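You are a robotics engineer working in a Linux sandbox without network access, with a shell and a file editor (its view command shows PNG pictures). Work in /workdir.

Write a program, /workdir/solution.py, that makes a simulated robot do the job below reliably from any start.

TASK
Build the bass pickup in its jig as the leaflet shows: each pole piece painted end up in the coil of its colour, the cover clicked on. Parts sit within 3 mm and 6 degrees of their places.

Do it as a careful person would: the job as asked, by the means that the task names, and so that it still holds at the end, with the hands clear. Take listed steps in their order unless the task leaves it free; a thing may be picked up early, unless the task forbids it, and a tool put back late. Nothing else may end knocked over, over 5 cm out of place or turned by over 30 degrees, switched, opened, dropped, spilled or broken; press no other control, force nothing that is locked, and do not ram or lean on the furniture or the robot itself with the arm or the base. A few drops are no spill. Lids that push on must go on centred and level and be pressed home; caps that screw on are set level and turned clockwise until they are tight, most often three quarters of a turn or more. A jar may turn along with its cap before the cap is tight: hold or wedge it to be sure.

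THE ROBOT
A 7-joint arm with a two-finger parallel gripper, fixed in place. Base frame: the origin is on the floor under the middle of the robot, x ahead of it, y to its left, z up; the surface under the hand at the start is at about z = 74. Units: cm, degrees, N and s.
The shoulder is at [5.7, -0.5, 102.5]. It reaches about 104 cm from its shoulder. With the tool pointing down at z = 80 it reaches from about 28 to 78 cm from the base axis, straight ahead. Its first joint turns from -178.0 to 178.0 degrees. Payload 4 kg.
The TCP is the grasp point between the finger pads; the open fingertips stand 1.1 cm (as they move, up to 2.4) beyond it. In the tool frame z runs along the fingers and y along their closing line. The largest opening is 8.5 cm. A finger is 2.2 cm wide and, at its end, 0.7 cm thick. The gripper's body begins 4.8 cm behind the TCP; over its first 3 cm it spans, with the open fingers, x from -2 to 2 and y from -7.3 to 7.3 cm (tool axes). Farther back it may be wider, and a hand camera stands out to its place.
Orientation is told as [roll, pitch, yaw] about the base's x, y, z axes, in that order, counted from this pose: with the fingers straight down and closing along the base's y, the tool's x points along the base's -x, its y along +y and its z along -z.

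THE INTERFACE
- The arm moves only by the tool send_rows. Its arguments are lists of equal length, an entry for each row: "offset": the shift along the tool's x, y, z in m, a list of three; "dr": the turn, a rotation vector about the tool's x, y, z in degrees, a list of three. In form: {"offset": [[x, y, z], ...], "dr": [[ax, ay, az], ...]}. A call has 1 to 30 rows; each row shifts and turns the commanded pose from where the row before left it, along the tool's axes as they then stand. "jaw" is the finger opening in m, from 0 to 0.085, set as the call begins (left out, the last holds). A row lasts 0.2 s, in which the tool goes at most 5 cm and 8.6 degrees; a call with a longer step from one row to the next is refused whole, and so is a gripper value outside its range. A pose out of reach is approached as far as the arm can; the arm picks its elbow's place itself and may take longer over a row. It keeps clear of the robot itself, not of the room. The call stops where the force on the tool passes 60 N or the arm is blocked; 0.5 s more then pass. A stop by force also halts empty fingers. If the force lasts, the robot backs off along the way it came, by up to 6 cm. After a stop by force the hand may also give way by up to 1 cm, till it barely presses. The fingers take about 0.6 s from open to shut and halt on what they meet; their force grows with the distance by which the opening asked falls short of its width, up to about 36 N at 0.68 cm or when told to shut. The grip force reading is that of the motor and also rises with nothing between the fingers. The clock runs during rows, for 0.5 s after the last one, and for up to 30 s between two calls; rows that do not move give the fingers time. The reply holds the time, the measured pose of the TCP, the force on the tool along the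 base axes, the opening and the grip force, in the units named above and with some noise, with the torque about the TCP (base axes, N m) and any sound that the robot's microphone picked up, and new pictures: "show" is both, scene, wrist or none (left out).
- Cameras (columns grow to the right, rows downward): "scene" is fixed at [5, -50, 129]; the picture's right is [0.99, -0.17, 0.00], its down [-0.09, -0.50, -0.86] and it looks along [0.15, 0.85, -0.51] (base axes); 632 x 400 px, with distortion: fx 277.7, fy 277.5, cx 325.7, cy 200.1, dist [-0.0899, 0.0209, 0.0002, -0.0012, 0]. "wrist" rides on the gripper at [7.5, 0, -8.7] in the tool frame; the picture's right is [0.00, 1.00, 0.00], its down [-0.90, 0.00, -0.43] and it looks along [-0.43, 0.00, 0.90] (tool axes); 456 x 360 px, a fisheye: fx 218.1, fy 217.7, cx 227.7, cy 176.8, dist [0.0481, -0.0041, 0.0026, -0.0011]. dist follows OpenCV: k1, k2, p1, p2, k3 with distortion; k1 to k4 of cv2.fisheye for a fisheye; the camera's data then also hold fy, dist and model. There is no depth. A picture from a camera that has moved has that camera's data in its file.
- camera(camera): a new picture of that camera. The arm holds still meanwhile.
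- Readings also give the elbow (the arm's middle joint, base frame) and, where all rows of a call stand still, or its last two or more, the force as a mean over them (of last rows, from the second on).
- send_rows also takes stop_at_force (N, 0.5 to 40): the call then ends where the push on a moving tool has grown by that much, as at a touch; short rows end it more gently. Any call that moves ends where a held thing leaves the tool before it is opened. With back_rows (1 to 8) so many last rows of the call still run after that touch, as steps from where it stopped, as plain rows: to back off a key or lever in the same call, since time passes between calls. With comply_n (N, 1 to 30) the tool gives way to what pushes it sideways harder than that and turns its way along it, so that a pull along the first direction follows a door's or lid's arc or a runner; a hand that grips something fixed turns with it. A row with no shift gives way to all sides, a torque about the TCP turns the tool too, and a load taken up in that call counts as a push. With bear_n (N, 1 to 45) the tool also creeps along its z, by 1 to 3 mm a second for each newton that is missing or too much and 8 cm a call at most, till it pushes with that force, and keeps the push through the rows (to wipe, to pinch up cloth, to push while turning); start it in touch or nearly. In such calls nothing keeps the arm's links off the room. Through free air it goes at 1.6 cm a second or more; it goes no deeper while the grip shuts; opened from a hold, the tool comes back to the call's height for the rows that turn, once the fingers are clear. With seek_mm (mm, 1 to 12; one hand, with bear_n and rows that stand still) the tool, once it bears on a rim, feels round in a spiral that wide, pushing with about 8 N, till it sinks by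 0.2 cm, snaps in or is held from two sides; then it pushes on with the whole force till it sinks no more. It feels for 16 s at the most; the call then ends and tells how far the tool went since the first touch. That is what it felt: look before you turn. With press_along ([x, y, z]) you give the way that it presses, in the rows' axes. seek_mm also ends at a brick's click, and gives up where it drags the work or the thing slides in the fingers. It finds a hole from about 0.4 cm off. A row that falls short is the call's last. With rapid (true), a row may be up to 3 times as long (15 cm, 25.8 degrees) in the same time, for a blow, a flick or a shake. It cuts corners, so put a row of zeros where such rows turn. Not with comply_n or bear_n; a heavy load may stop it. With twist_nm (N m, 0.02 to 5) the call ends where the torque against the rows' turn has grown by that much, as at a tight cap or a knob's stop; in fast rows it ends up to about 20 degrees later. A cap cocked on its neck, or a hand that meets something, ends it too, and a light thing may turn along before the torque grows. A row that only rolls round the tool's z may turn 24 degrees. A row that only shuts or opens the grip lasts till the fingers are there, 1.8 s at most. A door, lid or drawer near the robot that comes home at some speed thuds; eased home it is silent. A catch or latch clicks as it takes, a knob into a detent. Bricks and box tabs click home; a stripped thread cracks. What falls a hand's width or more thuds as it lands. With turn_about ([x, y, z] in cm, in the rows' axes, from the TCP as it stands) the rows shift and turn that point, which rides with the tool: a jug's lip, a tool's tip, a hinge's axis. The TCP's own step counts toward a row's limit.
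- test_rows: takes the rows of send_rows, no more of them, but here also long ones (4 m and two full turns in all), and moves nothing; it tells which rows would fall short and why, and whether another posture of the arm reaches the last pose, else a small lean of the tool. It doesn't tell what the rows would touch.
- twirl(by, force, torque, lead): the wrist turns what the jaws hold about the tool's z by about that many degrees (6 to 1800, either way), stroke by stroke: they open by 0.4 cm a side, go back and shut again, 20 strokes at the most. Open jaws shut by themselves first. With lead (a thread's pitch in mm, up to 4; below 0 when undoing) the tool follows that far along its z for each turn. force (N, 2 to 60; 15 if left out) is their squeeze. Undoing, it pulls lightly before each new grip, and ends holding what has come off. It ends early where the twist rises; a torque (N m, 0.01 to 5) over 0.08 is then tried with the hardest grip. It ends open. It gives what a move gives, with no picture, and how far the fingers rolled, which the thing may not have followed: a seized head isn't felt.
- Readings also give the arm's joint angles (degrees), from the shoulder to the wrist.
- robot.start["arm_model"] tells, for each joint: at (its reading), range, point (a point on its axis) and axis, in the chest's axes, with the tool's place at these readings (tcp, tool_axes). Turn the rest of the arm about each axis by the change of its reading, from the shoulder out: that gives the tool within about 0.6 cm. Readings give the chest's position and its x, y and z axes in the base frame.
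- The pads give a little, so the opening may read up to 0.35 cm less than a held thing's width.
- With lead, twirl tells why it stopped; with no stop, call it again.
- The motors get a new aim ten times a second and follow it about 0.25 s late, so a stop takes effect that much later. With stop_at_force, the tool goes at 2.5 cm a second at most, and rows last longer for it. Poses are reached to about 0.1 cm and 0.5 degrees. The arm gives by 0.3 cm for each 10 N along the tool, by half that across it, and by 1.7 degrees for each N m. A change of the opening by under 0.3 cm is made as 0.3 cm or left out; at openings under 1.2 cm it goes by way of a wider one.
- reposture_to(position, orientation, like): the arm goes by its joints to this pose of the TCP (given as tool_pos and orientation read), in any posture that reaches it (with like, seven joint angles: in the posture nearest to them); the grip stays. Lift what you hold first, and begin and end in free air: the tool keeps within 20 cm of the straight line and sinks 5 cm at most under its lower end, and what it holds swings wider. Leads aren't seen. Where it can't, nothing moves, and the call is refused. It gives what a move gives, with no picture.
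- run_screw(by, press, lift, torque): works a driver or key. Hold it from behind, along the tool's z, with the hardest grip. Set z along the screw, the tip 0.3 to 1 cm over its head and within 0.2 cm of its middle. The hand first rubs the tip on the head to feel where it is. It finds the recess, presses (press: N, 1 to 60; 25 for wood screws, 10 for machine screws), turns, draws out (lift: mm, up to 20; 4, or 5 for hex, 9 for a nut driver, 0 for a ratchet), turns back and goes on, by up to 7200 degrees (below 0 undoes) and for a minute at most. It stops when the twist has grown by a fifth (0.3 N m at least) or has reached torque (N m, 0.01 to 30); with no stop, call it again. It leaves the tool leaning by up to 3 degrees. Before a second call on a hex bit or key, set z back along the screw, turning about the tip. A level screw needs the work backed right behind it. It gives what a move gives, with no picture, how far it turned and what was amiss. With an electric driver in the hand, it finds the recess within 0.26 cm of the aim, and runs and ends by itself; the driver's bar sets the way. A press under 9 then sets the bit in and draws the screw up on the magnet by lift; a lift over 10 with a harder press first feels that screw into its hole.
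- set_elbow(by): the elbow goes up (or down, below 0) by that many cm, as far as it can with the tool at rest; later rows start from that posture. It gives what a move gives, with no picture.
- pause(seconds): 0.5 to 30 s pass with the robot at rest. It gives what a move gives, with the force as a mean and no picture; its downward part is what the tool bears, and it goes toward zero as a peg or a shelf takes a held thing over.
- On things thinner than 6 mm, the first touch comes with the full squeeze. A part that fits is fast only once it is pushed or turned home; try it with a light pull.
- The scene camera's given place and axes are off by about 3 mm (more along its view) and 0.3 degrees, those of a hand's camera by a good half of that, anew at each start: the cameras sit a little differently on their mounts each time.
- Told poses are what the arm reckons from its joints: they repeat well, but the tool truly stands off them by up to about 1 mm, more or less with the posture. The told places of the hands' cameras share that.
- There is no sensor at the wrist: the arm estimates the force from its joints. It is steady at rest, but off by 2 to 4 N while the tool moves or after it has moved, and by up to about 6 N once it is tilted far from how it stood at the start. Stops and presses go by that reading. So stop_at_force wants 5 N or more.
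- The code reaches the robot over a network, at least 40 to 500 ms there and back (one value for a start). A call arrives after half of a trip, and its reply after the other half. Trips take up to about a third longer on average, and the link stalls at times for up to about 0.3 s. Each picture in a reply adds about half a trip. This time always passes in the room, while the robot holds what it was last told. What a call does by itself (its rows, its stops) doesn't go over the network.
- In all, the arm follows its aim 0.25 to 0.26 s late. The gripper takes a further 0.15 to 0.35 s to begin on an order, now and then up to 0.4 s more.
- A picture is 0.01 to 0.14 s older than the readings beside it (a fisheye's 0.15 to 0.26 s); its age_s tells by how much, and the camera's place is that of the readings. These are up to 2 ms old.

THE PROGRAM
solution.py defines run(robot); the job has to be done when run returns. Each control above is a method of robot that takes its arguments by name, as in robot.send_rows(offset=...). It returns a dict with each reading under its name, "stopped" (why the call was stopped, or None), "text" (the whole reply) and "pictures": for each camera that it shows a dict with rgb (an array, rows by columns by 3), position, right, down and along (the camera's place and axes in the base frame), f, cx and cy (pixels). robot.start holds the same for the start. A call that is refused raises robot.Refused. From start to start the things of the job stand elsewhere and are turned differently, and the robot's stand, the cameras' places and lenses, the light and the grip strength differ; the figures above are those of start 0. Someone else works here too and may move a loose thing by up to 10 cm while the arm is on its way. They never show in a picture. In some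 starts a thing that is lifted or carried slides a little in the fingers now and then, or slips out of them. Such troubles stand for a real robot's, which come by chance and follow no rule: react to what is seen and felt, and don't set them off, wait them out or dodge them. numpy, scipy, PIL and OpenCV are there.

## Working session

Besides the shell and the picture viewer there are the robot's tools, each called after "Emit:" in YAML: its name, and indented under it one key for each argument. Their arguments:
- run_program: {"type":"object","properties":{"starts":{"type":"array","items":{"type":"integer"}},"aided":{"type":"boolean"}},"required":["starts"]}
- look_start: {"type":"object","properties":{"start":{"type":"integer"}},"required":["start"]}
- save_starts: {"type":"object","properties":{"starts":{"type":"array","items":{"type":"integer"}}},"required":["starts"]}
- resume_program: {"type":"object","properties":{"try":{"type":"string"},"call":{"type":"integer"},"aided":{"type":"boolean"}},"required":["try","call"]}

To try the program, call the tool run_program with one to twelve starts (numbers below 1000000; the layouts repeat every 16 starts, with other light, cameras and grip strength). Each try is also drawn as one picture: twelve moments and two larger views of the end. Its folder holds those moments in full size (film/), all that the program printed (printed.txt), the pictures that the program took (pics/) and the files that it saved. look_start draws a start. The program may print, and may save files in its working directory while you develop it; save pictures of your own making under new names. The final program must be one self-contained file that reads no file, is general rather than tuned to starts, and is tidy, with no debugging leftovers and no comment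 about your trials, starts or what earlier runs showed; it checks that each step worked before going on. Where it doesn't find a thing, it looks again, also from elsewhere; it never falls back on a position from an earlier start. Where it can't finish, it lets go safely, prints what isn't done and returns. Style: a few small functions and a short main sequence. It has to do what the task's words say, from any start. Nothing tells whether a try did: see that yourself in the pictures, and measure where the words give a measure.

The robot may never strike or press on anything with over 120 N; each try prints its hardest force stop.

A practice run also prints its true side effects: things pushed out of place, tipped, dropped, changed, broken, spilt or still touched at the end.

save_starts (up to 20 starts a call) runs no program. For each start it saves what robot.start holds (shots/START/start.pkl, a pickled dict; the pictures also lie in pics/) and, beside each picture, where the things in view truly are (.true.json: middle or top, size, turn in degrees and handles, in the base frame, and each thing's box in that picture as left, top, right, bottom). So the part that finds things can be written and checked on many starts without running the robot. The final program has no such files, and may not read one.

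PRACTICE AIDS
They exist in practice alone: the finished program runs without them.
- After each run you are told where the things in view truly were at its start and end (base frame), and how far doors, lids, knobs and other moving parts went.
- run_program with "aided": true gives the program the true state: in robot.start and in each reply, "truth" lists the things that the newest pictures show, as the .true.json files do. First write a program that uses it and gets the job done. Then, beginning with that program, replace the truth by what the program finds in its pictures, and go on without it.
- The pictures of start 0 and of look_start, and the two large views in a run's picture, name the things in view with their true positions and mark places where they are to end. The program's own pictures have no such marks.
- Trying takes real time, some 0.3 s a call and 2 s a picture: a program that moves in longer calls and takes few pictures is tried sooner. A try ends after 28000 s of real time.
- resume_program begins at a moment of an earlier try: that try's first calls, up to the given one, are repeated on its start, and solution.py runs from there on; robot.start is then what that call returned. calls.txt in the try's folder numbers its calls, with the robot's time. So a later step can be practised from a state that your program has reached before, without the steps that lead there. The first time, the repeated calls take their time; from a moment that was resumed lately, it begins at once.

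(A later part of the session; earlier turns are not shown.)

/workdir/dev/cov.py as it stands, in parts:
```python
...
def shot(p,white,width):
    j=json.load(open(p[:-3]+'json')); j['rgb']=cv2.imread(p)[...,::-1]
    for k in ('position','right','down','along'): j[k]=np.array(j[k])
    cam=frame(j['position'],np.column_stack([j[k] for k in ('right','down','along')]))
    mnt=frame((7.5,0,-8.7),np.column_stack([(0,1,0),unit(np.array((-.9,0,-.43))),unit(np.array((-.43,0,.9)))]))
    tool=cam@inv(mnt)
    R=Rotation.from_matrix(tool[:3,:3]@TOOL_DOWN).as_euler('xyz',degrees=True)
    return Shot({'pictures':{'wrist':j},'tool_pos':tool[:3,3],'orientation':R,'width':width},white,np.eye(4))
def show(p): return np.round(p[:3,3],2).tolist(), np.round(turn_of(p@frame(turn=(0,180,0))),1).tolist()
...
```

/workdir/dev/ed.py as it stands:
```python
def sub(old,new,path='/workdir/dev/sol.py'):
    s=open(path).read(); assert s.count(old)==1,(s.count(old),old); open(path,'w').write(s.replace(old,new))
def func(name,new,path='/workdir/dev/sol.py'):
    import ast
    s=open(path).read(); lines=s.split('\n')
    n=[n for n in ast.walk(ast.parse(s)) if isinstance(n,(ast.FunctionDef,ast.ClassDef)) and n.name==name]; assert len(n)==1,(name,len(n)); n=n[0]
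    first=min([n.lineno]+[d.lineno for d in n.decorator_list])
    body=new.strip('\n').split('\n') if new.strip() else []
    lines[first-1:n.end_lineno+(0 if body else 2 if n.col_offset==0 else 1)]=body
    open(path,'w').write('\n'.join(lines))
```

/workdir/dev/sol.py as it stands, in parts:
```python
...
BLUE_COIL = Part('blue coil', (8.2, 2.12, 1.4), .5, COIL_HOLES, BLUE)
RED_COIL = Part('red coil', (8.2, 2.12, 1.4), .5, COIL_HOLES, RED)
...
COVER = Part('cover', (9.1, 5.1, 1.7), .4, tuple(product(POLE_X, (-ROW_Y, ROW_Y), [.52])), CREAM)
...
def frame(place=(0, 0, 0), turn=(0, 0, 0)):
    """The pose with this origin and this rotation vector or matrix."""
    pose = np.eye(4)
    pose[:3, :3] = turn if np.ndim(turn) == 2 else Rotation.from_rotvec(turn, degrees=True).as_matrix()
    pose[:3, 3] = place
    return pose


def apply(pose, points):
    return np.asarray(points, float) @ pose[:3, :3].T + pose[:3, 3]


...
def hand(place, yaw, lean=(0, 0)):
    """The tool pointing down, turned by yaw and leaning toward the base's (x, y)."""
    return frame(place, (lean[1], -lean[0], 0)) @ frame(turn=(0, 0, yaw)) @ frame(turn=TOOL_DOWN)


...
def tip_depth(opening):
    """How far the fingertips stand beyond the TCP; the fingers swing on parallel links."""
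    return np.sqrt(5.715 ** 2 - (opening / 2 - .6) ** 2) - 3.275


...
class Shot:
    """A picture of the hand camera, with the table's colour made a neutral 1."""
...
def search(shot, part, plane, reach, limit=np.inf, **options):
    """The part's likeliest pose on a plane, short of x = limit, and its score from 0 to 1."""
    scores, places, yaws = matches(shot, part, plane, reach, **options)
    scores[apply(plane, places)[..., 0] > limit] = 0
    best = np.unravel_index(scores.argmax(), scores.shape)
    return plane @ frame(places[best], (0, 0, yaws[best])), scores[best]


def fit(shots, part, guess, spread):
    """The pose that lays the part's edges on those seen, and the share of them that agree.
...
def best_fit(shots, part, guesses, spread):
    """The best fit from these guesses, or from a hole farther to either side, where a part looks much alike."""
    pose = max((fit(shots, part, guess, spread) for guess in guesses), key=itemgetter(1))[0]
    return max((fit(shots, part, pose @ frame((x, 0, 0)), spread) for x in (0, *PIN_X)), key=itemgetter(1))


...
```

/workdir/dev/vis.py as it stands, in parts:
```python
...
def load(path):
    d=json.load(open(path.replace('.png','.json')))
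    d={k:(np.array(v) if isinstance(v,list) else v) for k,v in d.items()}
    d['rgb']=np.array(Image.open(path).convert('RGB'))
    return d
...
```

```bash
cd /workdir/dev && cat trace.py | head -80; cat replay.py | head -40; ls ../runs/*/log.pkl | sed 's/.*runs.//; s/_.*//' | uniq -c | tr '\n' ' '
```

```text
# ---- development trace ----
import pickle as _pk, sys as _sys, time as _time
_LOG = []; _OUT = open('trace.txt', 'w')
def _p(*a): print(*a, file=_OUT); _OUT.flush()
def _d(T):
    return '(%.2f %.2f %.2f yaw %.1f tilt %.1f)' % (*T[:3, 3], np.degrees(np.arctan2(T[1, 0], T[0, 0])), np.degrees(np.arccos(min(abs(T[2, 2]), 1))))
def _s(x):
    if isinstance(x, Part): return x.name
    if isinstance(x, np.ndarray): return _d(x) if x.shape == (4, 4) else str(np.round(x, 2).tolist())
    if isinstance(x, tuple): return ' '.join(_s(v) for v in x)
    if isinstance(x, (float, np.floating)): return '%.2f' % x
    return str(x) if isinstance(x, (bool, np.bool_, int, str, type(None))) else ''
def _wrap(name):
    f = globals().get(name)
    if f is None: return
    def g(*a, **k):
        r = f(*a, **k)
        _p('   ', name, ' '.join(x.name for x in a if isinstance(x, Part)), '->', _s(r))
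        return r
    globals()[name] = g
for _n in 'fit drag right_coil measure_coil best_grip close_on pick_loose insert carry_in inspect pick_pole measure_rack fit_pole measure_pole stand_up search'.split(): _wrap(_n)
class _Spy:
    def __init__(self, robot): self._r = robot; self.start = robot.start; self.Refused = robot.Refused; _LOG.append(robot.start)
    def __getattr__(self, n):
        f = getattr(self._r, n)
        def g(**k):
            fr = _sys._getframe(1); names = []
            while fr and fr.f_code.co_name != 'run':
                if fr.f_code.co_name not in ('move', 'g', 'travel', '<listcomp>', '<genexpr>'): names.append(fr.f_code.co_name)
                fr = fr.f_back
            w = _LOG[-1].get('width', 9); kind = 'pole' if .7 < w < 1.2 else 'coil' if 1.8 < w < 2.3 else 'cover' if 4.7 < w < 5.3 else None
            far = n == 'send_rows' and norm(np.sum(k['offset'], 0)) > .07 and _LOG[-1].get('finger_force', 0) > 10 and {'set_pole', 'carry_in'} & set(names)
            if far and _CAP.get(kind, 0) > 0 and _RNG.random() < _INJECT.get(kind, 0):
                _CAP[kind] -= 1
                moving = int((norm(k['offset'], axis=1) > 1e-6).sum()); cut = _RNG.uniform(0, .85) * moving
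                if _INJECT.get('edge'):
                    T = tool_pose(_LOG[-1]); ys = [T[1, 3]]
                    for o, d in zip(k['offset'][:moving], k['dr']): T = T @ frame(np.multiply(o, 100), d); ys.append(T[1, 3])
                    if ys[-1] - ys[0] > 11: cut = np.interp(ys[-1] - _RNG.uniform(5.5, 10.5), ys, range(len(ys)))
                i = int(cut); fr = cut - i
                O, D = np.array(k['offset']), np.array(k['dr'])
                f(offset=np.r_[O[:i], O[i:i + 1] * fr].tolist(), dr=np.r_[D[:i], D[i:i + 1] * fr].tolist())
                f(offset=np.r_[O[i:i + 1] * (1 - fr), O[i + 1:i + 5]].tolist(), dr=np.r_[D[i:i + 1] * (1 - fr), D[i + 1:i + 5]].tolist(), jaw=min(w / 100 + .02, .085))
                r = f(offset=[[0, 0, 0]] * 4, dr=[[0, 0, 0]] * 4, jaw=0, **({'show': k['show']} if 'show' in k else {}))
                r['stopped'] = 'injected drop'
            elif (n == 'send_rows' and kind and _LOG[-1].get('finger_force', 0) > 10 and _LOG[-1].get('tag', '').startswith('jaws<close_on<pick')
                  and {'set_pole', 'carry_in'} & set(names) and _CAP.get(kind, 0) > 0 and _RNG.random() < _INJECT.get('lift' + kind, 0)):
                _CAP[kind] -= 1
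                f(offset=[[0, 0, -_RNG.uniform(.005, .016)]] * 3, dr=[[0, 0, 0]] * 3)
                f(offset=[[*_RNG.normal(0, .002, 2), 0]], dr=[[*np.clip(_RNG.normal(0, 2, 2), -5, 5), 0]])
                f(offset=[[0, 0, 0]] * 3, dr=[[0, 0, 0]] * 3, jaw=min(w / 100 + .005, .085))
                f(offset=[[0, 0, -.01]] * 2, dr=[[0, 0, 0]] * 2)
                r = f(offset=[[0, 0, 0]] * 4, dr=[[0, 0, 0]] * 4, jaw=0)
                r['stopped'] = 'injected drop'
            else:
                r = f(**k)
            r['tag'] = '<'.join(names[:3]); _LOG.append(r)
            if 'tool_pos' in r:
                extra = [l[:110] for l in r['text'].split('\n') if l.split(':')[0] not in ('time', 'tool_pos', 'orientation', 'ft_force', 'mean force', 'moment', 'width', 'finger_force', 'joint angles', 'elbow', "joints allow a turn about the tool's z of", 'chest position', 'chest axes')]
                _p(len(_LOG) - 1, r['tag'], 'P' * bool(r.get('pictures')), r['tool_pos'], r['orientation'], 'F', r['ft_force'], 'w', r['width'], 't', r['time'], *extra)
            return r
        return g
_run = run
def run(robot):
    global _RNG
    _RNG = np.random.default_rng(int(robot.start['pictures']['wrist']['rgb'].sum()) if 'wrist' in robot.start.get('pictures', {}) else 1)
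    try: _run(_Spy(robot))
    finally:
        _pk.dump(_LOG, open('log.pkl', 'wb'))
        ev = [(i, r['tag'].split('<')[0], str(r['stopped']).split(': ')[-1][:28]) for i, r in enumerate(_LOG) if r.get('stopped') and not (r['tag'].startswith(('insert', 'press')) and 'left' not in r['stopped'])]
        print('seeks', sum('since the first touch' in r.get('text', '') for r in _LOG), 'sounds', [(i, v) for i, r in enumerate(_LOG) for k, v in r.items() if k == 'heard'], ev, 'cpu %.0f' % _time.process_time())
_fill = fill_coil
def fill_coil(*a):
    return [] if _INJECT.get('skip') else _fill(*a)
"""replay(run, hooks): runs the try's own program on its logged replies; hooks: name -> f(args, kwargs, result, index)"""
import pickle,os,sys,io,contextlib
class End(BaseException): pass
class Robot:
    class Refused(Exception): pass
    def __init__(s,L): s.L=L; s.i=0; s.start=L[0]
    def __getattr__(s,n):
        def g(**k):
            s.i+=1
            if s.i>=len(s.L): raise End()
            return s.L[s.i]
        return g
def replay(run,hooks,src=None):
    d=f'/workdir/runs/{run}/'; L=pickle.load(open(d+'log.pkl','rb'))
    code=open(src or d+'solution.py').read().split('# ---- development trace')[0]
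    G={'__name__':'m'}; exec(code,G); rb=Robot(L)
    for n,h in hooks.items():
        def w(*a,_f=G[n],_h=h,**k):
            r=_f(*a,**k); _h(a,k,r,rb.i); return r
        G[n]=w
    try: G['run'](rb)
    except End: pass
    return L,G
      1 003       1 004       1 006       1 007       8 008       8 009       1 010       1 011       1 012       1 013       6 014       5 015       5 016       2 017       6 018       3 019      12 020       8 021       6 022      12 023       8 025       1 031      12 032       1 033       1 034       1 035       1 036      10 037       6 038      10 039       5 042 
```

```bash
cd /workdir/dev && cat > heldset.py <<'E'
import glob,pickle,re,numpy as np
out=[]
for d in sorted(glob.glob('/workdir/runs/0[2-9]*_start*')):
    try: L=pickle.load(open(d+'/log.pkl','rb'))
    except Exception: continue
    prior={}; k=0; cur=None
    for l in open(d+'/trace.txt'):
        if l[0].isdigit():
            k=int(l.split()[0])
            if 'look<carry_in' in l and ' P ' in l and cur: prior[k]=cur
        elif l.split()[0]=='pick_loose' and '(' in l and 'fallen' not in l:
            m=re.search(r'pick_loose (.*) -> \((\S+) (\S+) (\S+) yaw (\S+) tilt (\S+)\)',l); cur=(m[1],*map(float,m.groups()[1:]))
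    first=next(r for r in L[1:] if r.get('pictures'))
    white=np.median(first['pictures']['wrist']['rgb'][40:300,60:400],axis=(0,1))
    for k,p in prior.items():
        r=L[k]; name={'cover':'pickup cover','blue coil':'blue pickup coil','red coil':'red pickup coil'}[p[0]]
        t=[t for t in r.get('truth',[]) if t['name']==name]
        if t and r['width']>1.6: out.append((d.split('/')[-1],k,{q:r[q] for q in ('pictures','tool_pos','orientation','width')},white,p,t[0]))
pickle.dump(out,open('held.pkl','wb')); print(len(out))
E
python heldset.py; cat > heldev.py <<'E'
import pickle,sys,numpy as np
from sol import *
D=pickle.load(open('held.pkl','rb')); parts={p.name:p for p in (COVER,RED_COIL,BLUE_COIL)}
def old(shot,part,held):
    guesses=[shot.tool@held, search(shot,part,shot.tool@held,1.5,yaws=[0])[0]]
    return best_fit([shot],part,guesses,(.4,.2,.4,6,6,2))
def new(shot,part,held):
    starts=[shot.tool@held, search(shot,part,shot.tool@held,1.5,yaws=[0])[0]]
    guesses=[s@frame((0,0,dz),(0,p,0)) for s in starts for dz,p in ((0,0),(-.4,0),(0,5),(0,-5))]
    return max((fit([shot],part,g,(.4,.2,.4,6,6,2)) for g in guesses),key=itemgetter(1))
f=globals()[sys.argv[1]]; E=[]
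for run,k,r,white,p,t in D:
    part=parts[p[0]]; shot=Shot(r,white,np.eye(4))
    held=frame(p[1:4],(0,0,p[4]))@frame(turn=(180,0,0))
    pose,share=f(shot,part,held)
    c=apply(pose,(0,0,-part.size[2]/2)); e=c-t['centre']; tilt=np.degrees(np.arccos(abs(pose[2,2])))
    e0=apply(shot.tool@held,(0,0,-part.size[2]/2))-t['centre']
    E.append((norm(e[:2]),abs(e[2]),abs(tilt-t['tilt']),share,part is COVER))
    if norm(e)>.4 or abs(tilt-t['tilt'])>3.5 or share<.55 or norm(e0)>.45: print(run,k,p[0],'err',e.round(2),'tilt %.1f/%d'%(tilt,t['tilt']),'share %.2f'%share,'prior err',e0.round(2),'x',p[1],'ptilt',p[5])
E=np.array(E)
for c in (0,1): print(c,(E[:,4]==c).sum(),np.percentile(E[E[:,4]==c,:4],(5,50,95),axis=0).round(2).tolist())
E
time python heldev.py old
```

```text
288
020_start65 22 blue coil err [ 0.17 -0.24  0.35] tilt 0.8/0 share 0.95 prior err [-0.02 -0.08  0.09] x -0.06 ptilt 0.3
020_start67 22 blue coil err [ 0.16  0.08 -0.15] tilt 4.1/0 share 0.86 prior err [ 0.02 -0.08  0.09] x -0.07 ptilt 0.2
020_start69 63 red coil err [0.08 0.13 0.29] tilt 5.4/0 share 0.82 prior err [ 0.06  0.1  -0.08] x 0.01 ptilt 0.2
020_start70 23 blue coil err [-0.26 -0.16  0.33] tilt 2.5/2 share 0.90 prior err [0.07 0.   0.03] x 0.01 ptilt 1.6
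020_start70 41 red coil err [-0.23 -0.15  0.38] tilt 0.5/0 share 0.88 prior err [0.05 0.03 0.05] x -0.02 ptilt 0.3
020_start72 22 blue coil err [ 0.12 -0.18  0.53] tilt 0.8/0 share 0.93 prior err [-0.02 -0.09  0.04] x -0.0 ptilt 0.2
020_start72 39 red coil err [ 0.12 -0.1   0.51] tilt 0.7/1 share 0.89 prior err [ 0.01 -0.05  0.1 ] x -0.07 ptilt 0.3
020_start74 49 red coil err [ 0.04 -0.21  0.02] tilt 4.7/1 share 0.87 prior err [-0.05 -0.09  0.03] x 0.02 ptilt 0.1
020_start76 39 red coil err [ 0.1  -0.05 -0.12] tilt 3.8/0 share 0.84 prior err [-0.01  0.01  0.22] x -0.06 ptilt 0.1
021_start66 216 cover err [ 0.07  0.03 -0.23] tilt 1.1/1 share 0.81 prior err [-0.01  1.9   0.07] x -0.04 ptilt 0.1
021_start66 222 cover err [ 0.13 -0.01 -0.26] tilt 3.8/4 share 0.82 prior err [0.   1.83 0.22] x -0.04 ptilt 0.1
021_start66 228 cover err [ 0.14 -0.01 -0.18] tilt 3.9/4 share 0.84 prior err [0.03 1.85 0.28] x -0.04 ptilt 0.1
021_start75 22 blue coil err [ 0.04 -0.19  0.07] tilt 3.7/0 share 0.96 prior err [ 0.05 -0.05  0.12] x -0.01 ptilt 0.2
021_start82 198 cover err [ 0.14 -0.15 -0.2 ] tilt 11.7/11 share 0.76 prior err [ 0.12 -0.09  0.47] x 2.0 ptilt 0.1
021_start92 200 cover err [ 0.28  0.04 -0.36] tilt 0.3/0 share 0.82 prior err [ 0.09 -0.09  0.11] x -0.05 ptilt 3.5
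022_start100 26 blue coil err [ 0.09 -0.19  0.51] tilt 2.3/1 share 0.79 prior err [0.01 0.05 0.07] x -0.02 ptilt 0.2
022_start100 43 red coil err [ 0.14 -0.17  0.42] tilt 3.2/1 share 0.77 prior err [-0.02 -0.01  0.06] x -0.03 ptilt 0.2
022_start96 22 blue coil err [ 0.07 -0.18  0.36] tilt 0.8/0 share 0.92 prior err [0.02 0.06 0.14] x -0.03 ptilt 0.2
022_start99 22 blue coil err [ 0.17 -0.14  0.11] tilt 4.7/1 share 0.93 prior err [ 0.07 -0.07  0.27] x -0.03 ptilt 0.2
022_start99 40 red coil err [ 0.16 -0.15  0.11] tilt 3.6/0 share 0.85 prior err [ 0.04 -0.1   0.27] x 0.0 ptilt 0.2
023_start114 22 blue coil err [ 0.12 -0.31  0.46] tilt 0.8/1 share 0.93 prior err [-0.08 -0.1   0.04] x 0.09 ptilt 0.2
023_start114 73 red coil err [ 0.21 -0.31  0.41] tilt 2.0/0 share 0.92 prior err [ 0.06 -0.05 -0.03] x -0.03 ptilt 0.3
023_start116 39 blue coil err [ 0.26 -0.18 -0.18] tilt 2.9/179 share 0.91 prior err [ 0.07 -0.15  0.02] x -0.02 ptilt 0.3
023_start116 126 cover err [ 0.22  0.02 -0.38] tilt 3.6/0 share 0.71 prior err [ 0.08 -0.13 -0.03] x 0.07 ptilt 0.2
023_start118 35 blue coil err [-0.01  0.24 -0.39] tilt 3.0/1 share 0.93 prior err [-0.04  0.02  0.13] x 0.01 ptilt 0.2
023_start118 52 red coil err [-0.01  0.21 -0.5 ] tilt 1.6/0 share 0.83 prior err [-0.04 -0.02  0.04] x 0.02 ptilt 0.2
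023_start118 86 cover err [-0.13  0.24 -0.43] tilt 0.4/0 share 0.77 prior err [-0.19 -0.07  0.22] x 0.02 ptilt 6.9
023_start119 105 cover err [ 0.05  0.16 -0.4 ] tilt 0.2/0 share 0.85 prior err [0.05 0.09 0.06] x -0.02 ptilt 0.2
023_start119 120 cover err [ 0.08  0.31 -0.53] tilt 2.3/1 share 0.78 prior err [ 0.1   0.09 -0.12] x -0.05 ptilt 0.1
023_start122 26 blue coil err [ 0.09 -0.17  0.37] tilt 0.6/0 share 0.88 prior err [-0.08 -0.06  0.04] x 0.04 ptilt 0.2
023_start122 77 red coil err [ 0.19 -0.19  0.38] tilt 1.1/1 share 0.96 prior err [ 0.07  0.01 -0.04] x -0.03 ptilt 0.2
025_start112 290 cover err [ 0.18  0.07 -0.17] tilt 3.6/0 share 0.62 prior err [ 0.02 -0.   -0.01] x -0.03 ptilt 0.0
025_start114 83 blue coil err [ 0.12 -0.28  0.43] tilt 0.7/179 share 0.94 prior err [-0.    0.04  0.  ] x -0.05 ptilt 0.1
025_start114 123 red coil err [ 0.14 -0.34  0.45] tilt 2.1/0 share 0.94 prior err [-0.01 -0.1   0.1 ] x 0.05 ptilt 0.1
025_start114 181 cover err [ 0.11 -0.18  0.36] tilt 0.5/0 share 0.89 prior err [-0.02 -0.05  0.08] x 0.0 ptilt 0.0
025_start118 52 blue coil err [-0.03  0.23 -0.47] tilt 1.8/180 share 0.93 prior err [-0.01  0.01  0.03] x -0.02 ptilt 0.3
025_start118 153 red coil err [ 0.05  0.19 -0.44] tilt 5.2/0 share 0.88 prior err [-0.01  0.01 -0.02] x 1.0 ptilt 4.9
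025_start118 228 cover err [-0.04 -1.62 -0.57] tilt 0.7/0 share 0.60 prior err [-0.06  0.09 -0.11] x 0.0 ptilt 0.1
025_start121 95 red coil err [ 0.13 -0.34  0.22] tilt 2.5/1 share 0.91 prior err [ 0.   -0.03  0.04] x 0.04 ptilt 0.1
025_start124 59 blue coil err [-0.09 -0.19  0.45] tilt 0.9/0 share 0.92 prior err [-0.01  0.    0.16] x 0.06 ptilt 0.0
025_start124 89 red coil err [-0.11 -0.22  0.47] tilt 0.8/0 share 0.91 prior err [ 0.01 -0.05  0.02] x 0.01 ptilt 0.0
031_start112 46 blue coil err [ 0.3  -0.21  0.01] tilt 2.4/180 share 0.93 prior err [ 0.08 -0.11  0.05] x 0.05 ptilt 0.1
032_start130 23 blue coil err [ 0.29 -0.23  0.34] tilt 1.1/1 share 0.96 prior err [ 0.03 -0.04 -0.01] x 0.04 ptilt 0.1
032_start130 44 red coil err [ 0.28 -0.26  0.4 ] tilt 0.6/1 share 0.89 prior err [ 0.01 -0.05 -0.02] x -0.06 ptilt 0.2
032_start130 200 cover err [ 0.26 -0.21  0.28] tilt 0.5/0 share 0.87 prior err [-0.   -0.11 -0.07] x 0.08 ptilt 0.1
032_start131 26 blue coil err [ 0.09 -0.49  0.17] tilt 1.5/2 share 0.89 prior err [-0.03 -0.1  -0.05] x -0.01 ptilt 0.0
032_start131 44 red coil err [ 0.13 -0.4   0.13] tilt 1.2/1 share 0.83 prior err [ 0.03 -0.05  0.01] x -0.0 ptilt 0.2
032_start133 95 red coil err [-0.08 -0.07 -0.02] tilt 3.8/0 share 0.86 prior err [ 0.03 -0.07  0.09] x -0.08 ptilt 0.2
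032_start136 39 red coil err [ 0.11 -0.09 -0.19] tilt 7.7/1 share 0.75 prior err [ 0.01 -0.01  0.03] x -0.0 ptilt 0.0
032_start136 42 red coil err [ 0.02 -0.1  -0.26] tilt 2.8/8 share 0.71 prior err [ 0.   -0.04  0.02] x -0.0 ptilt 0.0
032_start138 64 red coil err [-0.01 -0.24  0.34] tilt 3.1/0 share 0.86 prior err [-0.06 -0.   -0.01] x -0.05 ptilt 0.1
032_start139 22 blue coil err [0.29 0.07 0.29] tilt 4.0/1 share 0.90 prior err [-0.01 -0.06  0.09] x -0.02 ptilt 0.2
032_start140 280 cover err [0.06 0.06 0.  ] tilt 0.6/1 share 0.82 prior err [ 0.1  -0.01  0.54] x 0.01 ptilt 0.2
034_start117 100 cover err [-0.08 -0.05 -0.39] tilt 3.8/4 share 0.84 prior err [0.05 0.01 0.16] x 0.03 ptilt 0.2
037_start146 33 blue coil err [ 0.26  0.17 -0.27] tilt 1.4/1 share 0.89 prior err [-0.   -0.05  0.01] x -0.06 ptilt 0.1
037_start146 54 red coil err [ 0.33  0.2  -0.34] tilt 3.4/1 share 0.91 prior err [ 0.   -0.11 -0.06] x 0.01 ptilt 0.1
037_start146 459 cover err [ 0.25  0.27 -0.36] tilt 1.6/0 share 0.80 prior err [-0.05 -0.14  0.08] x 0.04 ptilt 0.1
037_start150 39 red coil err [ 0.07 -0.3  -0.07] tilt 4.4/0 share 0.91 prior err [-0.03 -0.13  0.  ] x 0.02 ptilt 0.1
037_start157 43 red coil err [ 0.19  0.1  -0.08] tilt 5.2/0 share 0.84 prior err [-0.03 -0.06  0.1 ] x 0.05 ptilt 0.1
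038_start171 22 blue coil err [ 0.25 -0.26  0.29] tilt 1.1/0 share 0.91 prior err [-0.06 -0.02  0.06] x -0.01 ptilt 0.2
038_start171 39 red coil err [ 0.31 -0.34  0.26] tilt 1.5/1 share 0.86 prior err [-0.04 -0.14  0.04] x 0.01 ptilt 0.0
038_start173 39 red coil err [ 0.19 -0.2   0.33] tilt 1.8/1 share 0.83 prior err [-0.04 -0.04  0.13] x 0.03 ptilt 0.0
039_start178 79 blue coil err [ 0.   -0.11 -0.14] tilt 1.2/178 share 0.93 prior err [ 0.04 -0.07  0.1 ] x 0.05 ptilt 0.2
039_start185 89 blue coil err [ 0.04 -0.31  0.24] tilt 0.5/179 share 0.95 prior err [ 0.03 -0.08  0.11] x 0.04 ptilt 0.3
039_start188 71 blue coil err [-0.07 -0.41  0.09] tilt 0.5/1 share 0.92 prior err [-0.02 -0.3   0.16] x 0.08 ptilt 0.1
039_start188 88 red coil err [-0.08 -0.39  0.05] tilt 0.5/1 share 0.91 prior err [-0.01 -0.24  0.12] x -0.01 ptilt 0.1
039_start189 62 red coil err [-0.22 -0.05 -0.34] tilt 2.2/1 share 0.88 prior err [-0.11 -0.1   0.17] x 0.04 ptilt 0.2
039_start189 105 cover err [-0.24 -0.07 -0.37] tilt 0.1/1 share 0.85 prior err [-0.09 -0.13  0.16] x 0.02 ptilt 0.0
039_start190 39 red coil err [ 0.2  -0.02  0.11] tilt 4.8/0 share 0.86 prior err [-0.01 -0.01  0.1 ] x -0.0 ptilt 0.2
042_start215 53 blue coil err [-0.12 -0.23  0.36] tilt 1.0/0 share 0.96 prior err [-0.04  0.1  -0.1 ] x -0.04 ptilt 0.2
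042_start215 70 red coil err [-0.09 -0.24  0.36] tilt 1.9/0 share 0.90 prior err [-0.06  0.11  0.06] x -0.04 ptilt 0.2
042_start215 219 cover err [-0.05 -0.27  0.32] tilt 0.4/0 share 0.85 prior err [ 0.02  0.1  -0.02] x -0.02 ptilt 0.2
042_start220 39 red coil err [ 0.22 -0.01  0.26] tilt 4.8/1 share 0.85 prior err [ 0.01 -0.02  0.33] x 0.09 ptilt 0.1
0 181 [[0.05, 0.02, 0.09, 0.79], [0.19, 0.17, 1.12, 0.91], [0.37, 0.44, 5.22, 0.96]]
1 107 [[0.05, 0.02, 0.04, 0.74], [0.17, 0.16, 0.44, 0.83], [0.33, 0.39, 2.93, 0.88]]
real	1m33.796s
user	1m33.578s
sys	0m0.276s
```

```bash
cd /workdir/dev && cat > heldev2.py <<'E'
import pickle,sys,glob,cv2,numpy as np
from sol import *
import cov
D=pickle.load(open('held.pkl','rb')); parts={p.name:p for p in (COVER,RED_COIL,BLUE_COIL)}
SP=(.4,.2,.4,6,6,2)
def old(shot,part,held):
    return best_fit([shot],part,[shot.tool@held, search(shot,part,shot.tool@held,1.5,yaws=[0])[0]],SP)
def new(shot,part,held):
    starts=[shot.tool@held, search(shot,part,shot.tool@held,1.5,yaws=[0])[0]]
    return best_fit([shot],part,[s@frame(turn=(0,p,0)) for s in starts for p in (0,-4,4)],SP)
for k,idx in ((212,(-4,-3)),(215,(-4,-3))):
    ps=sorted(glob.glob(f'/workdir/runs/040_start{k}/pics/*_wrist.png'))
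    white=np.median(cv2.imread(ps[0])[40:300,60:400,::-1],axis=(0,1))
    for i in idx:
        s=cov.shot(ps[i],white,5.1); held=inv(frame((0,0,-.9))@hand((0,0,tip_depth(5.1)),0))
        for f in (old,new):
            p,sh=f(s,COVER,held); print(k,i,f.__name__,cov.show(inv(s.tool)@p),round(sh,2))
R={}
for run,k,r,white,p,t in D:
    part=parts[p[0]]
    if part is not COVER: continue
    shot=Shot(r,white,np.eye(4)); held=frame(p[1:4],(0,0,p[4]))@frame(turn=(180,0,0))
    row=[]
    for f in (old,new):
        pose,share=f(shot,part,held)
        e=apply(pose,(0,0,-part.size[2]/2))-t['centre']; tilt=np.degrees(np.arccos(abs(pose[2,2])))
        row+=[norm(e[:2]),abs(tilt-min(t['tilt'],180-t['tilt'])),share]
    R[run,k]=row
    if max(row[0],row[3])>.6 or max(row[1],row[4])>2.5: print(run,k,np.round(row,2))
print(np.percentile(list(R.values()),(5,50,95),axis=0).round(2))
E
time python heldev2.py
```

```text
212 -4 old ([-0.4, -0.03, 1.72], [-0.0, -5.7, -0.1]) 0.57
212 -4 new ([-0.26, -0.02, 1.59], [0.1, -0.3, 0.1]) 0.77
212 -3 old ([-0.26, -0.02, 1.5], [-0.1, 3.9, 0.3]) 0.75
212 -3 new ([-0.26, -0.02, 1.5], [-0.1, 3.9, 0.3]) 0.75
215 -4 old ([0.35, 0.05, 1.07], [-0.3, 0.1, 0.2]) 0.88
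215 -4 new ([0.35, 0.05, 1.07], [-0.3, 0.1, 0.2]) 0.88
215 -3 old ([0.35, 0.05, 1.07], [-0.2, -2.4, 0.1]) 0.86
215 -3 new ([0.35, 0.05, 1.07], [-0.2, -2.4, 0.1]) 0.86
022_start100 382 [0.15 3.04 0.67 0.15 3.04 0.67]
023_start116 126 [0.22 3.61 0.71 0.22 3.6  0.71]
025_start112 290 [0.19 3.61 0.62 0.19 3.61 0.62]
025_start118 228 [1.62 0.65 0.6  0.27 0.74 0.84]
032_start132 199 [0.12 3.02 0.74 0.12 3.02 0.74]
032_start135 188 [0.09 3.21 0.75 0.09 3.2  0.75]
037_start153 430 [0.13 2.72 0.75 0.13 2.71 0.75]
039_start182 128 [0.16 2.69 0.77 0.16 2.69 0.77]
042_start212 191 [0.03 3.18 0.64 0.03 3.16 0.64]
[[0.05 0.04 0.74 0.05 0.04 0.74]
 [0.17 0.44 0.83 0.17 0.44 0.84]
 [0.33 2.93 0.88 0.33 2.93 0.88]]
real	2m0.470s
user	2m0.154s
sys	0m0.297s
```

```bash
cd /workdir/dev && cat > heldev3.py <<'E'
import pickle,sys,glob,cv2,numpy as np
from sol import *
D=pickle.load(open('held.pkl','rb')); parts={p.name:p for p in (COVER,RED_COIL,BLUE_COIL)}
SP=(.4,.2,.4,6,6,2)
def a(shot,part,held):
    starts=[shot.tool@held, search(shot,part,shot.tool@held,1.5,yaws=[0])[0]]
    return best_fit([shot],part,[s@frame(turn=(0,p,0)) for s in starts for p in (0,-4,4)],SP)
def b(shot,part,held):
    starts=[shot.tool@held, search(shot,part,shot.tool@held,1.5,yaws=[0])[0]]
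    return best_fit([shot],part,[s@frame((x,0,0),(0,p,0)) for s in starts for p in (0,-4,4) for x in (0,-.25,.25)],SP)
R={0:[],1:[]}
bad={('022_start100',382),('023_start116',126),('025_start112',290),('032_start132',199),('032_start135',188),('037_start153',430),('039_start182',128),('042_start212',191),('032_start136',39),('020_start69',63),('037_start157',43),('039_start190',39),('042_start220',39),('020_start74',49)}
for run,k,r,white,p,t in D:
    part=parts[p[0]]
    if (run,k) not in bad: continue
    shot=Shot(r,white,np.eye(4)); held=frame(p[1:4],(0,0,p[4]))@frame(turn=(180,0,0))
    row=[]
    for f in (a,b):
        pose,share=f(shot,part,held)
        e=apply(pose,(0,0,-part.size[2]/2))-t['centre']
        row+=[norm(e[:2]),e[2],*np.degrees(np.arcsin(pose[2,:2])),share]
    print(run,k,p[0],t['tilt'],np.round(row[:5],2),np.round(row[5:],2))
E
time python heldev3.py
```

```text
020_start69 63 red coil 0 [ 0.15  0.29 -0.4  -5.37  0.82] [ 0.15  0.29 -0.4  -5.35  0.82]
020_start74 49 red coil 1 [0.22 0.02 0.34 4.7  0.87] [0.22 0.02 0.34 4.71 0.87]
022_start100 382 cover 0 [0.15 0.29 3.04 0.03 0.67] [0.15 0.29 3.03 0.03 0.67]
023_start116 126 cover 0 [ 0.22 -0.37  3.57  0.46  0.71] [ 0.22 -0.37  3.57  0.46  0.71]
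025_start112 290 cover 0 [ 0.19 -0.17  3.6   0.28  0.62] [ 0.19 -0.17  3.6   0.28  0.62]
032_start132 199 cover 0 [ 0.12 -0.18  3.01 -0.25  0.74] [ 0.12 -0.18  3.01 -0.25  0.74]
032_start135 188 cover 0 [ 0.09  0.01  3.2  -0.08  0.75] [ 0.09  0.01  3.2  -0.08  0.75]
032_start136 39 red coil 1 [ 0.15 -0.18  0.03 -7.57  0.76] [ 0.15 -0.18  0.03 -7.57  0.76]
037_start153 430 cover 0 [ 0.13  0.06  2.71 -0.07  0.75] [ 0.13  0.06  2.71 -0.07  0.75]
037_start157 43 red coil 0 [ 0.21 -0.08 -0.35 -5.24  0.84] [ 0.21 -0.08 -0.35 -5.24  0.84]
039_start182 128 cover 0 [ 0.16 -0.14  2.68  0.22  0.77] [ 0.16 -0.14  2.67  0.22  0.77]
039_start190 39 red coil 0 [ 0.2   0.11 -0.31  4.75  0.86] [ 0.2   0.11 -0.31  4.75  0.86]
042_start212 191 cover 0 [ 0.03 -0.17  3.1   0.64  0.64] [ 0.03 -0.17  3.1   0.64  0.64]
042_start220 39 red coil 1 [ 0.22  0.26  0.07 -4.82  0.85] [ 0.22  0.26  0.07 -4.82  0.85]
real	0m37.110s
user	0m36.768s
sys	0m0.212s
```

```bash
cd /workdir/dev && cat > heldev4.py <<'E'
import pickle,sys,glob,cv2,numpy as np
from sol import *
D=pickle.load(open('held.pkl','rb')); parts={p.name:p for p in (COVER,RED_COIL,BLUE_COIL)}
def a(shot,part,held,SP):
    starts=[shot.tool@held, search(shot,part,shot.tool@held,1.5,yaws=[0])[0]]
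    return best_fit([shot],part,[s@frame(turn=(0,p,0)) for s in starts for p in (0,-4,4)],SP)
R=[]
for run,k,r,white,p,t in D:
    part=parts[p[0]]
    if part is COVER: continue
    shot=Shot(r,white,np.eye(4)); held=frame(p[1:4],(0,0,p[4]))@frame(turn=(180,0,0))
    tt=min(t['tilt'],180-t['tilt']); row=[]
    for SP in ((.4,.2,.4,6,6,2),(.4,.2,.4,1.5,6,2)):
        pose,share=a(shot,part,held,SP)
        e=apply(pose,(0,0,-part.size[2]/2))-t['centre']
        row+=[norm(e[:2]),abs(np.degrees(np.arccos(abs(pose[2,2])))-tt),share]
    R.append(row)
    if tt>2 or row[3]>.6 or row[4]>3: print(run,k,p[0],'true tilt',tt,'tool',r['orientation'],np.round(row,2),np.degrees(np.arcsin(pose[2,:2])).round(1))
print(np.percentile(R,(5,50,95,100),axis=0).round(2))
E
time python heldev4.py
```

```text
025_start97 35 blue coil true tilt 3 tool [0.0, -0.1, 90.2] [0.28 1.52 0.92 0.26 0.09 0.92] [-1.  -2.9]
032_start129 47 red coil true tilt 4 tool [0.0, -0.1, 90.2] [0.22 0.58 0.83 0.23 0.82 0.83] [3.2 0.3]
032_start136 42 red coil true tilt 8 tool [8.7, 0.3, 89.8] [0.1  5.21 0.71 0.1  1.69 0.71] [0.4 6.3]
032_start137 26 blue coil true tilt 3 tool [0.0, -0.1, 90.0] [0.1  0.73 0.87 0.1  1.77 0.87] [0.3 1.2]
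037_start150 22 blue coil true tilt 3 tool [0.1, 0.4, 90.2] [0.25 0.57 0.96 0.25 0.83 0.96] [ 2.1 -0.7]
037_start150 42 red coil true tilt 4 tool [4.1, -0.6, 90.2] [0.22 2.61 0.89 0.21 1.53 0.9 ] [-0.4 -2.4]
038_start161 43 red coil true tilt 3 tool [-0.2, 0.1, 90.2] [0.16 0.24 0.93 0.15 0.27 0.91] [ 2.6 -0.9]
[[0.05 0.09 0.79 0.05 0.1  0.78]
 [0.19 1.07 0.91 0.19 0.63 0.9 ]
 [0.37 3.77 0.96 0.37 1.69 0.96]
 [0.5  6.57 0.97 0.5  2.87 0.97]]
real	3m20.567s
user	3m20.308s
sys	0m0.193s
```

```bash
cd /workdir/dev && cp sol.py sol_v6.py && python - <<'E'
from ed import sub
sub("""        guesses = [shot.tool @ held, search(shot, part, shot.tool @ held, 1.5, yaws=[0])[0]]
        pose, share = best_fit([shot], part, guesses, (.4, .2, .4, 6, 6, 2))
""","""        guesses = [shot.tool @ held, search(shot, part, shot.tool @ held, 1.5, yaws=[0])[0]]
        guesses = [guess @ frame(turn=(0, pitch, 0)) for guess, pitch in product(guesses, (0, -4, 4))]
        pose, share = best_fit([shot], part, guesses, (.4, .2, .4, 1.5, 6, 2))
""")
E
diff sol_v6.py sol.py; cd .. && ./mk ""
```

```text
715c715,716
<         pose, share = best_fit([shot], part, guesses, (.4, .2, .4, 6, 6, 2))
---
>         guesses = [guess @ frame(turn=(0, pitch, 0)) for guess, pitch in product(guesses, (0, -4, 4))]
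>         pose, share = best_fit([shot], part, guesses, (.4, .2, .4, 1.5, 6, 2))
```

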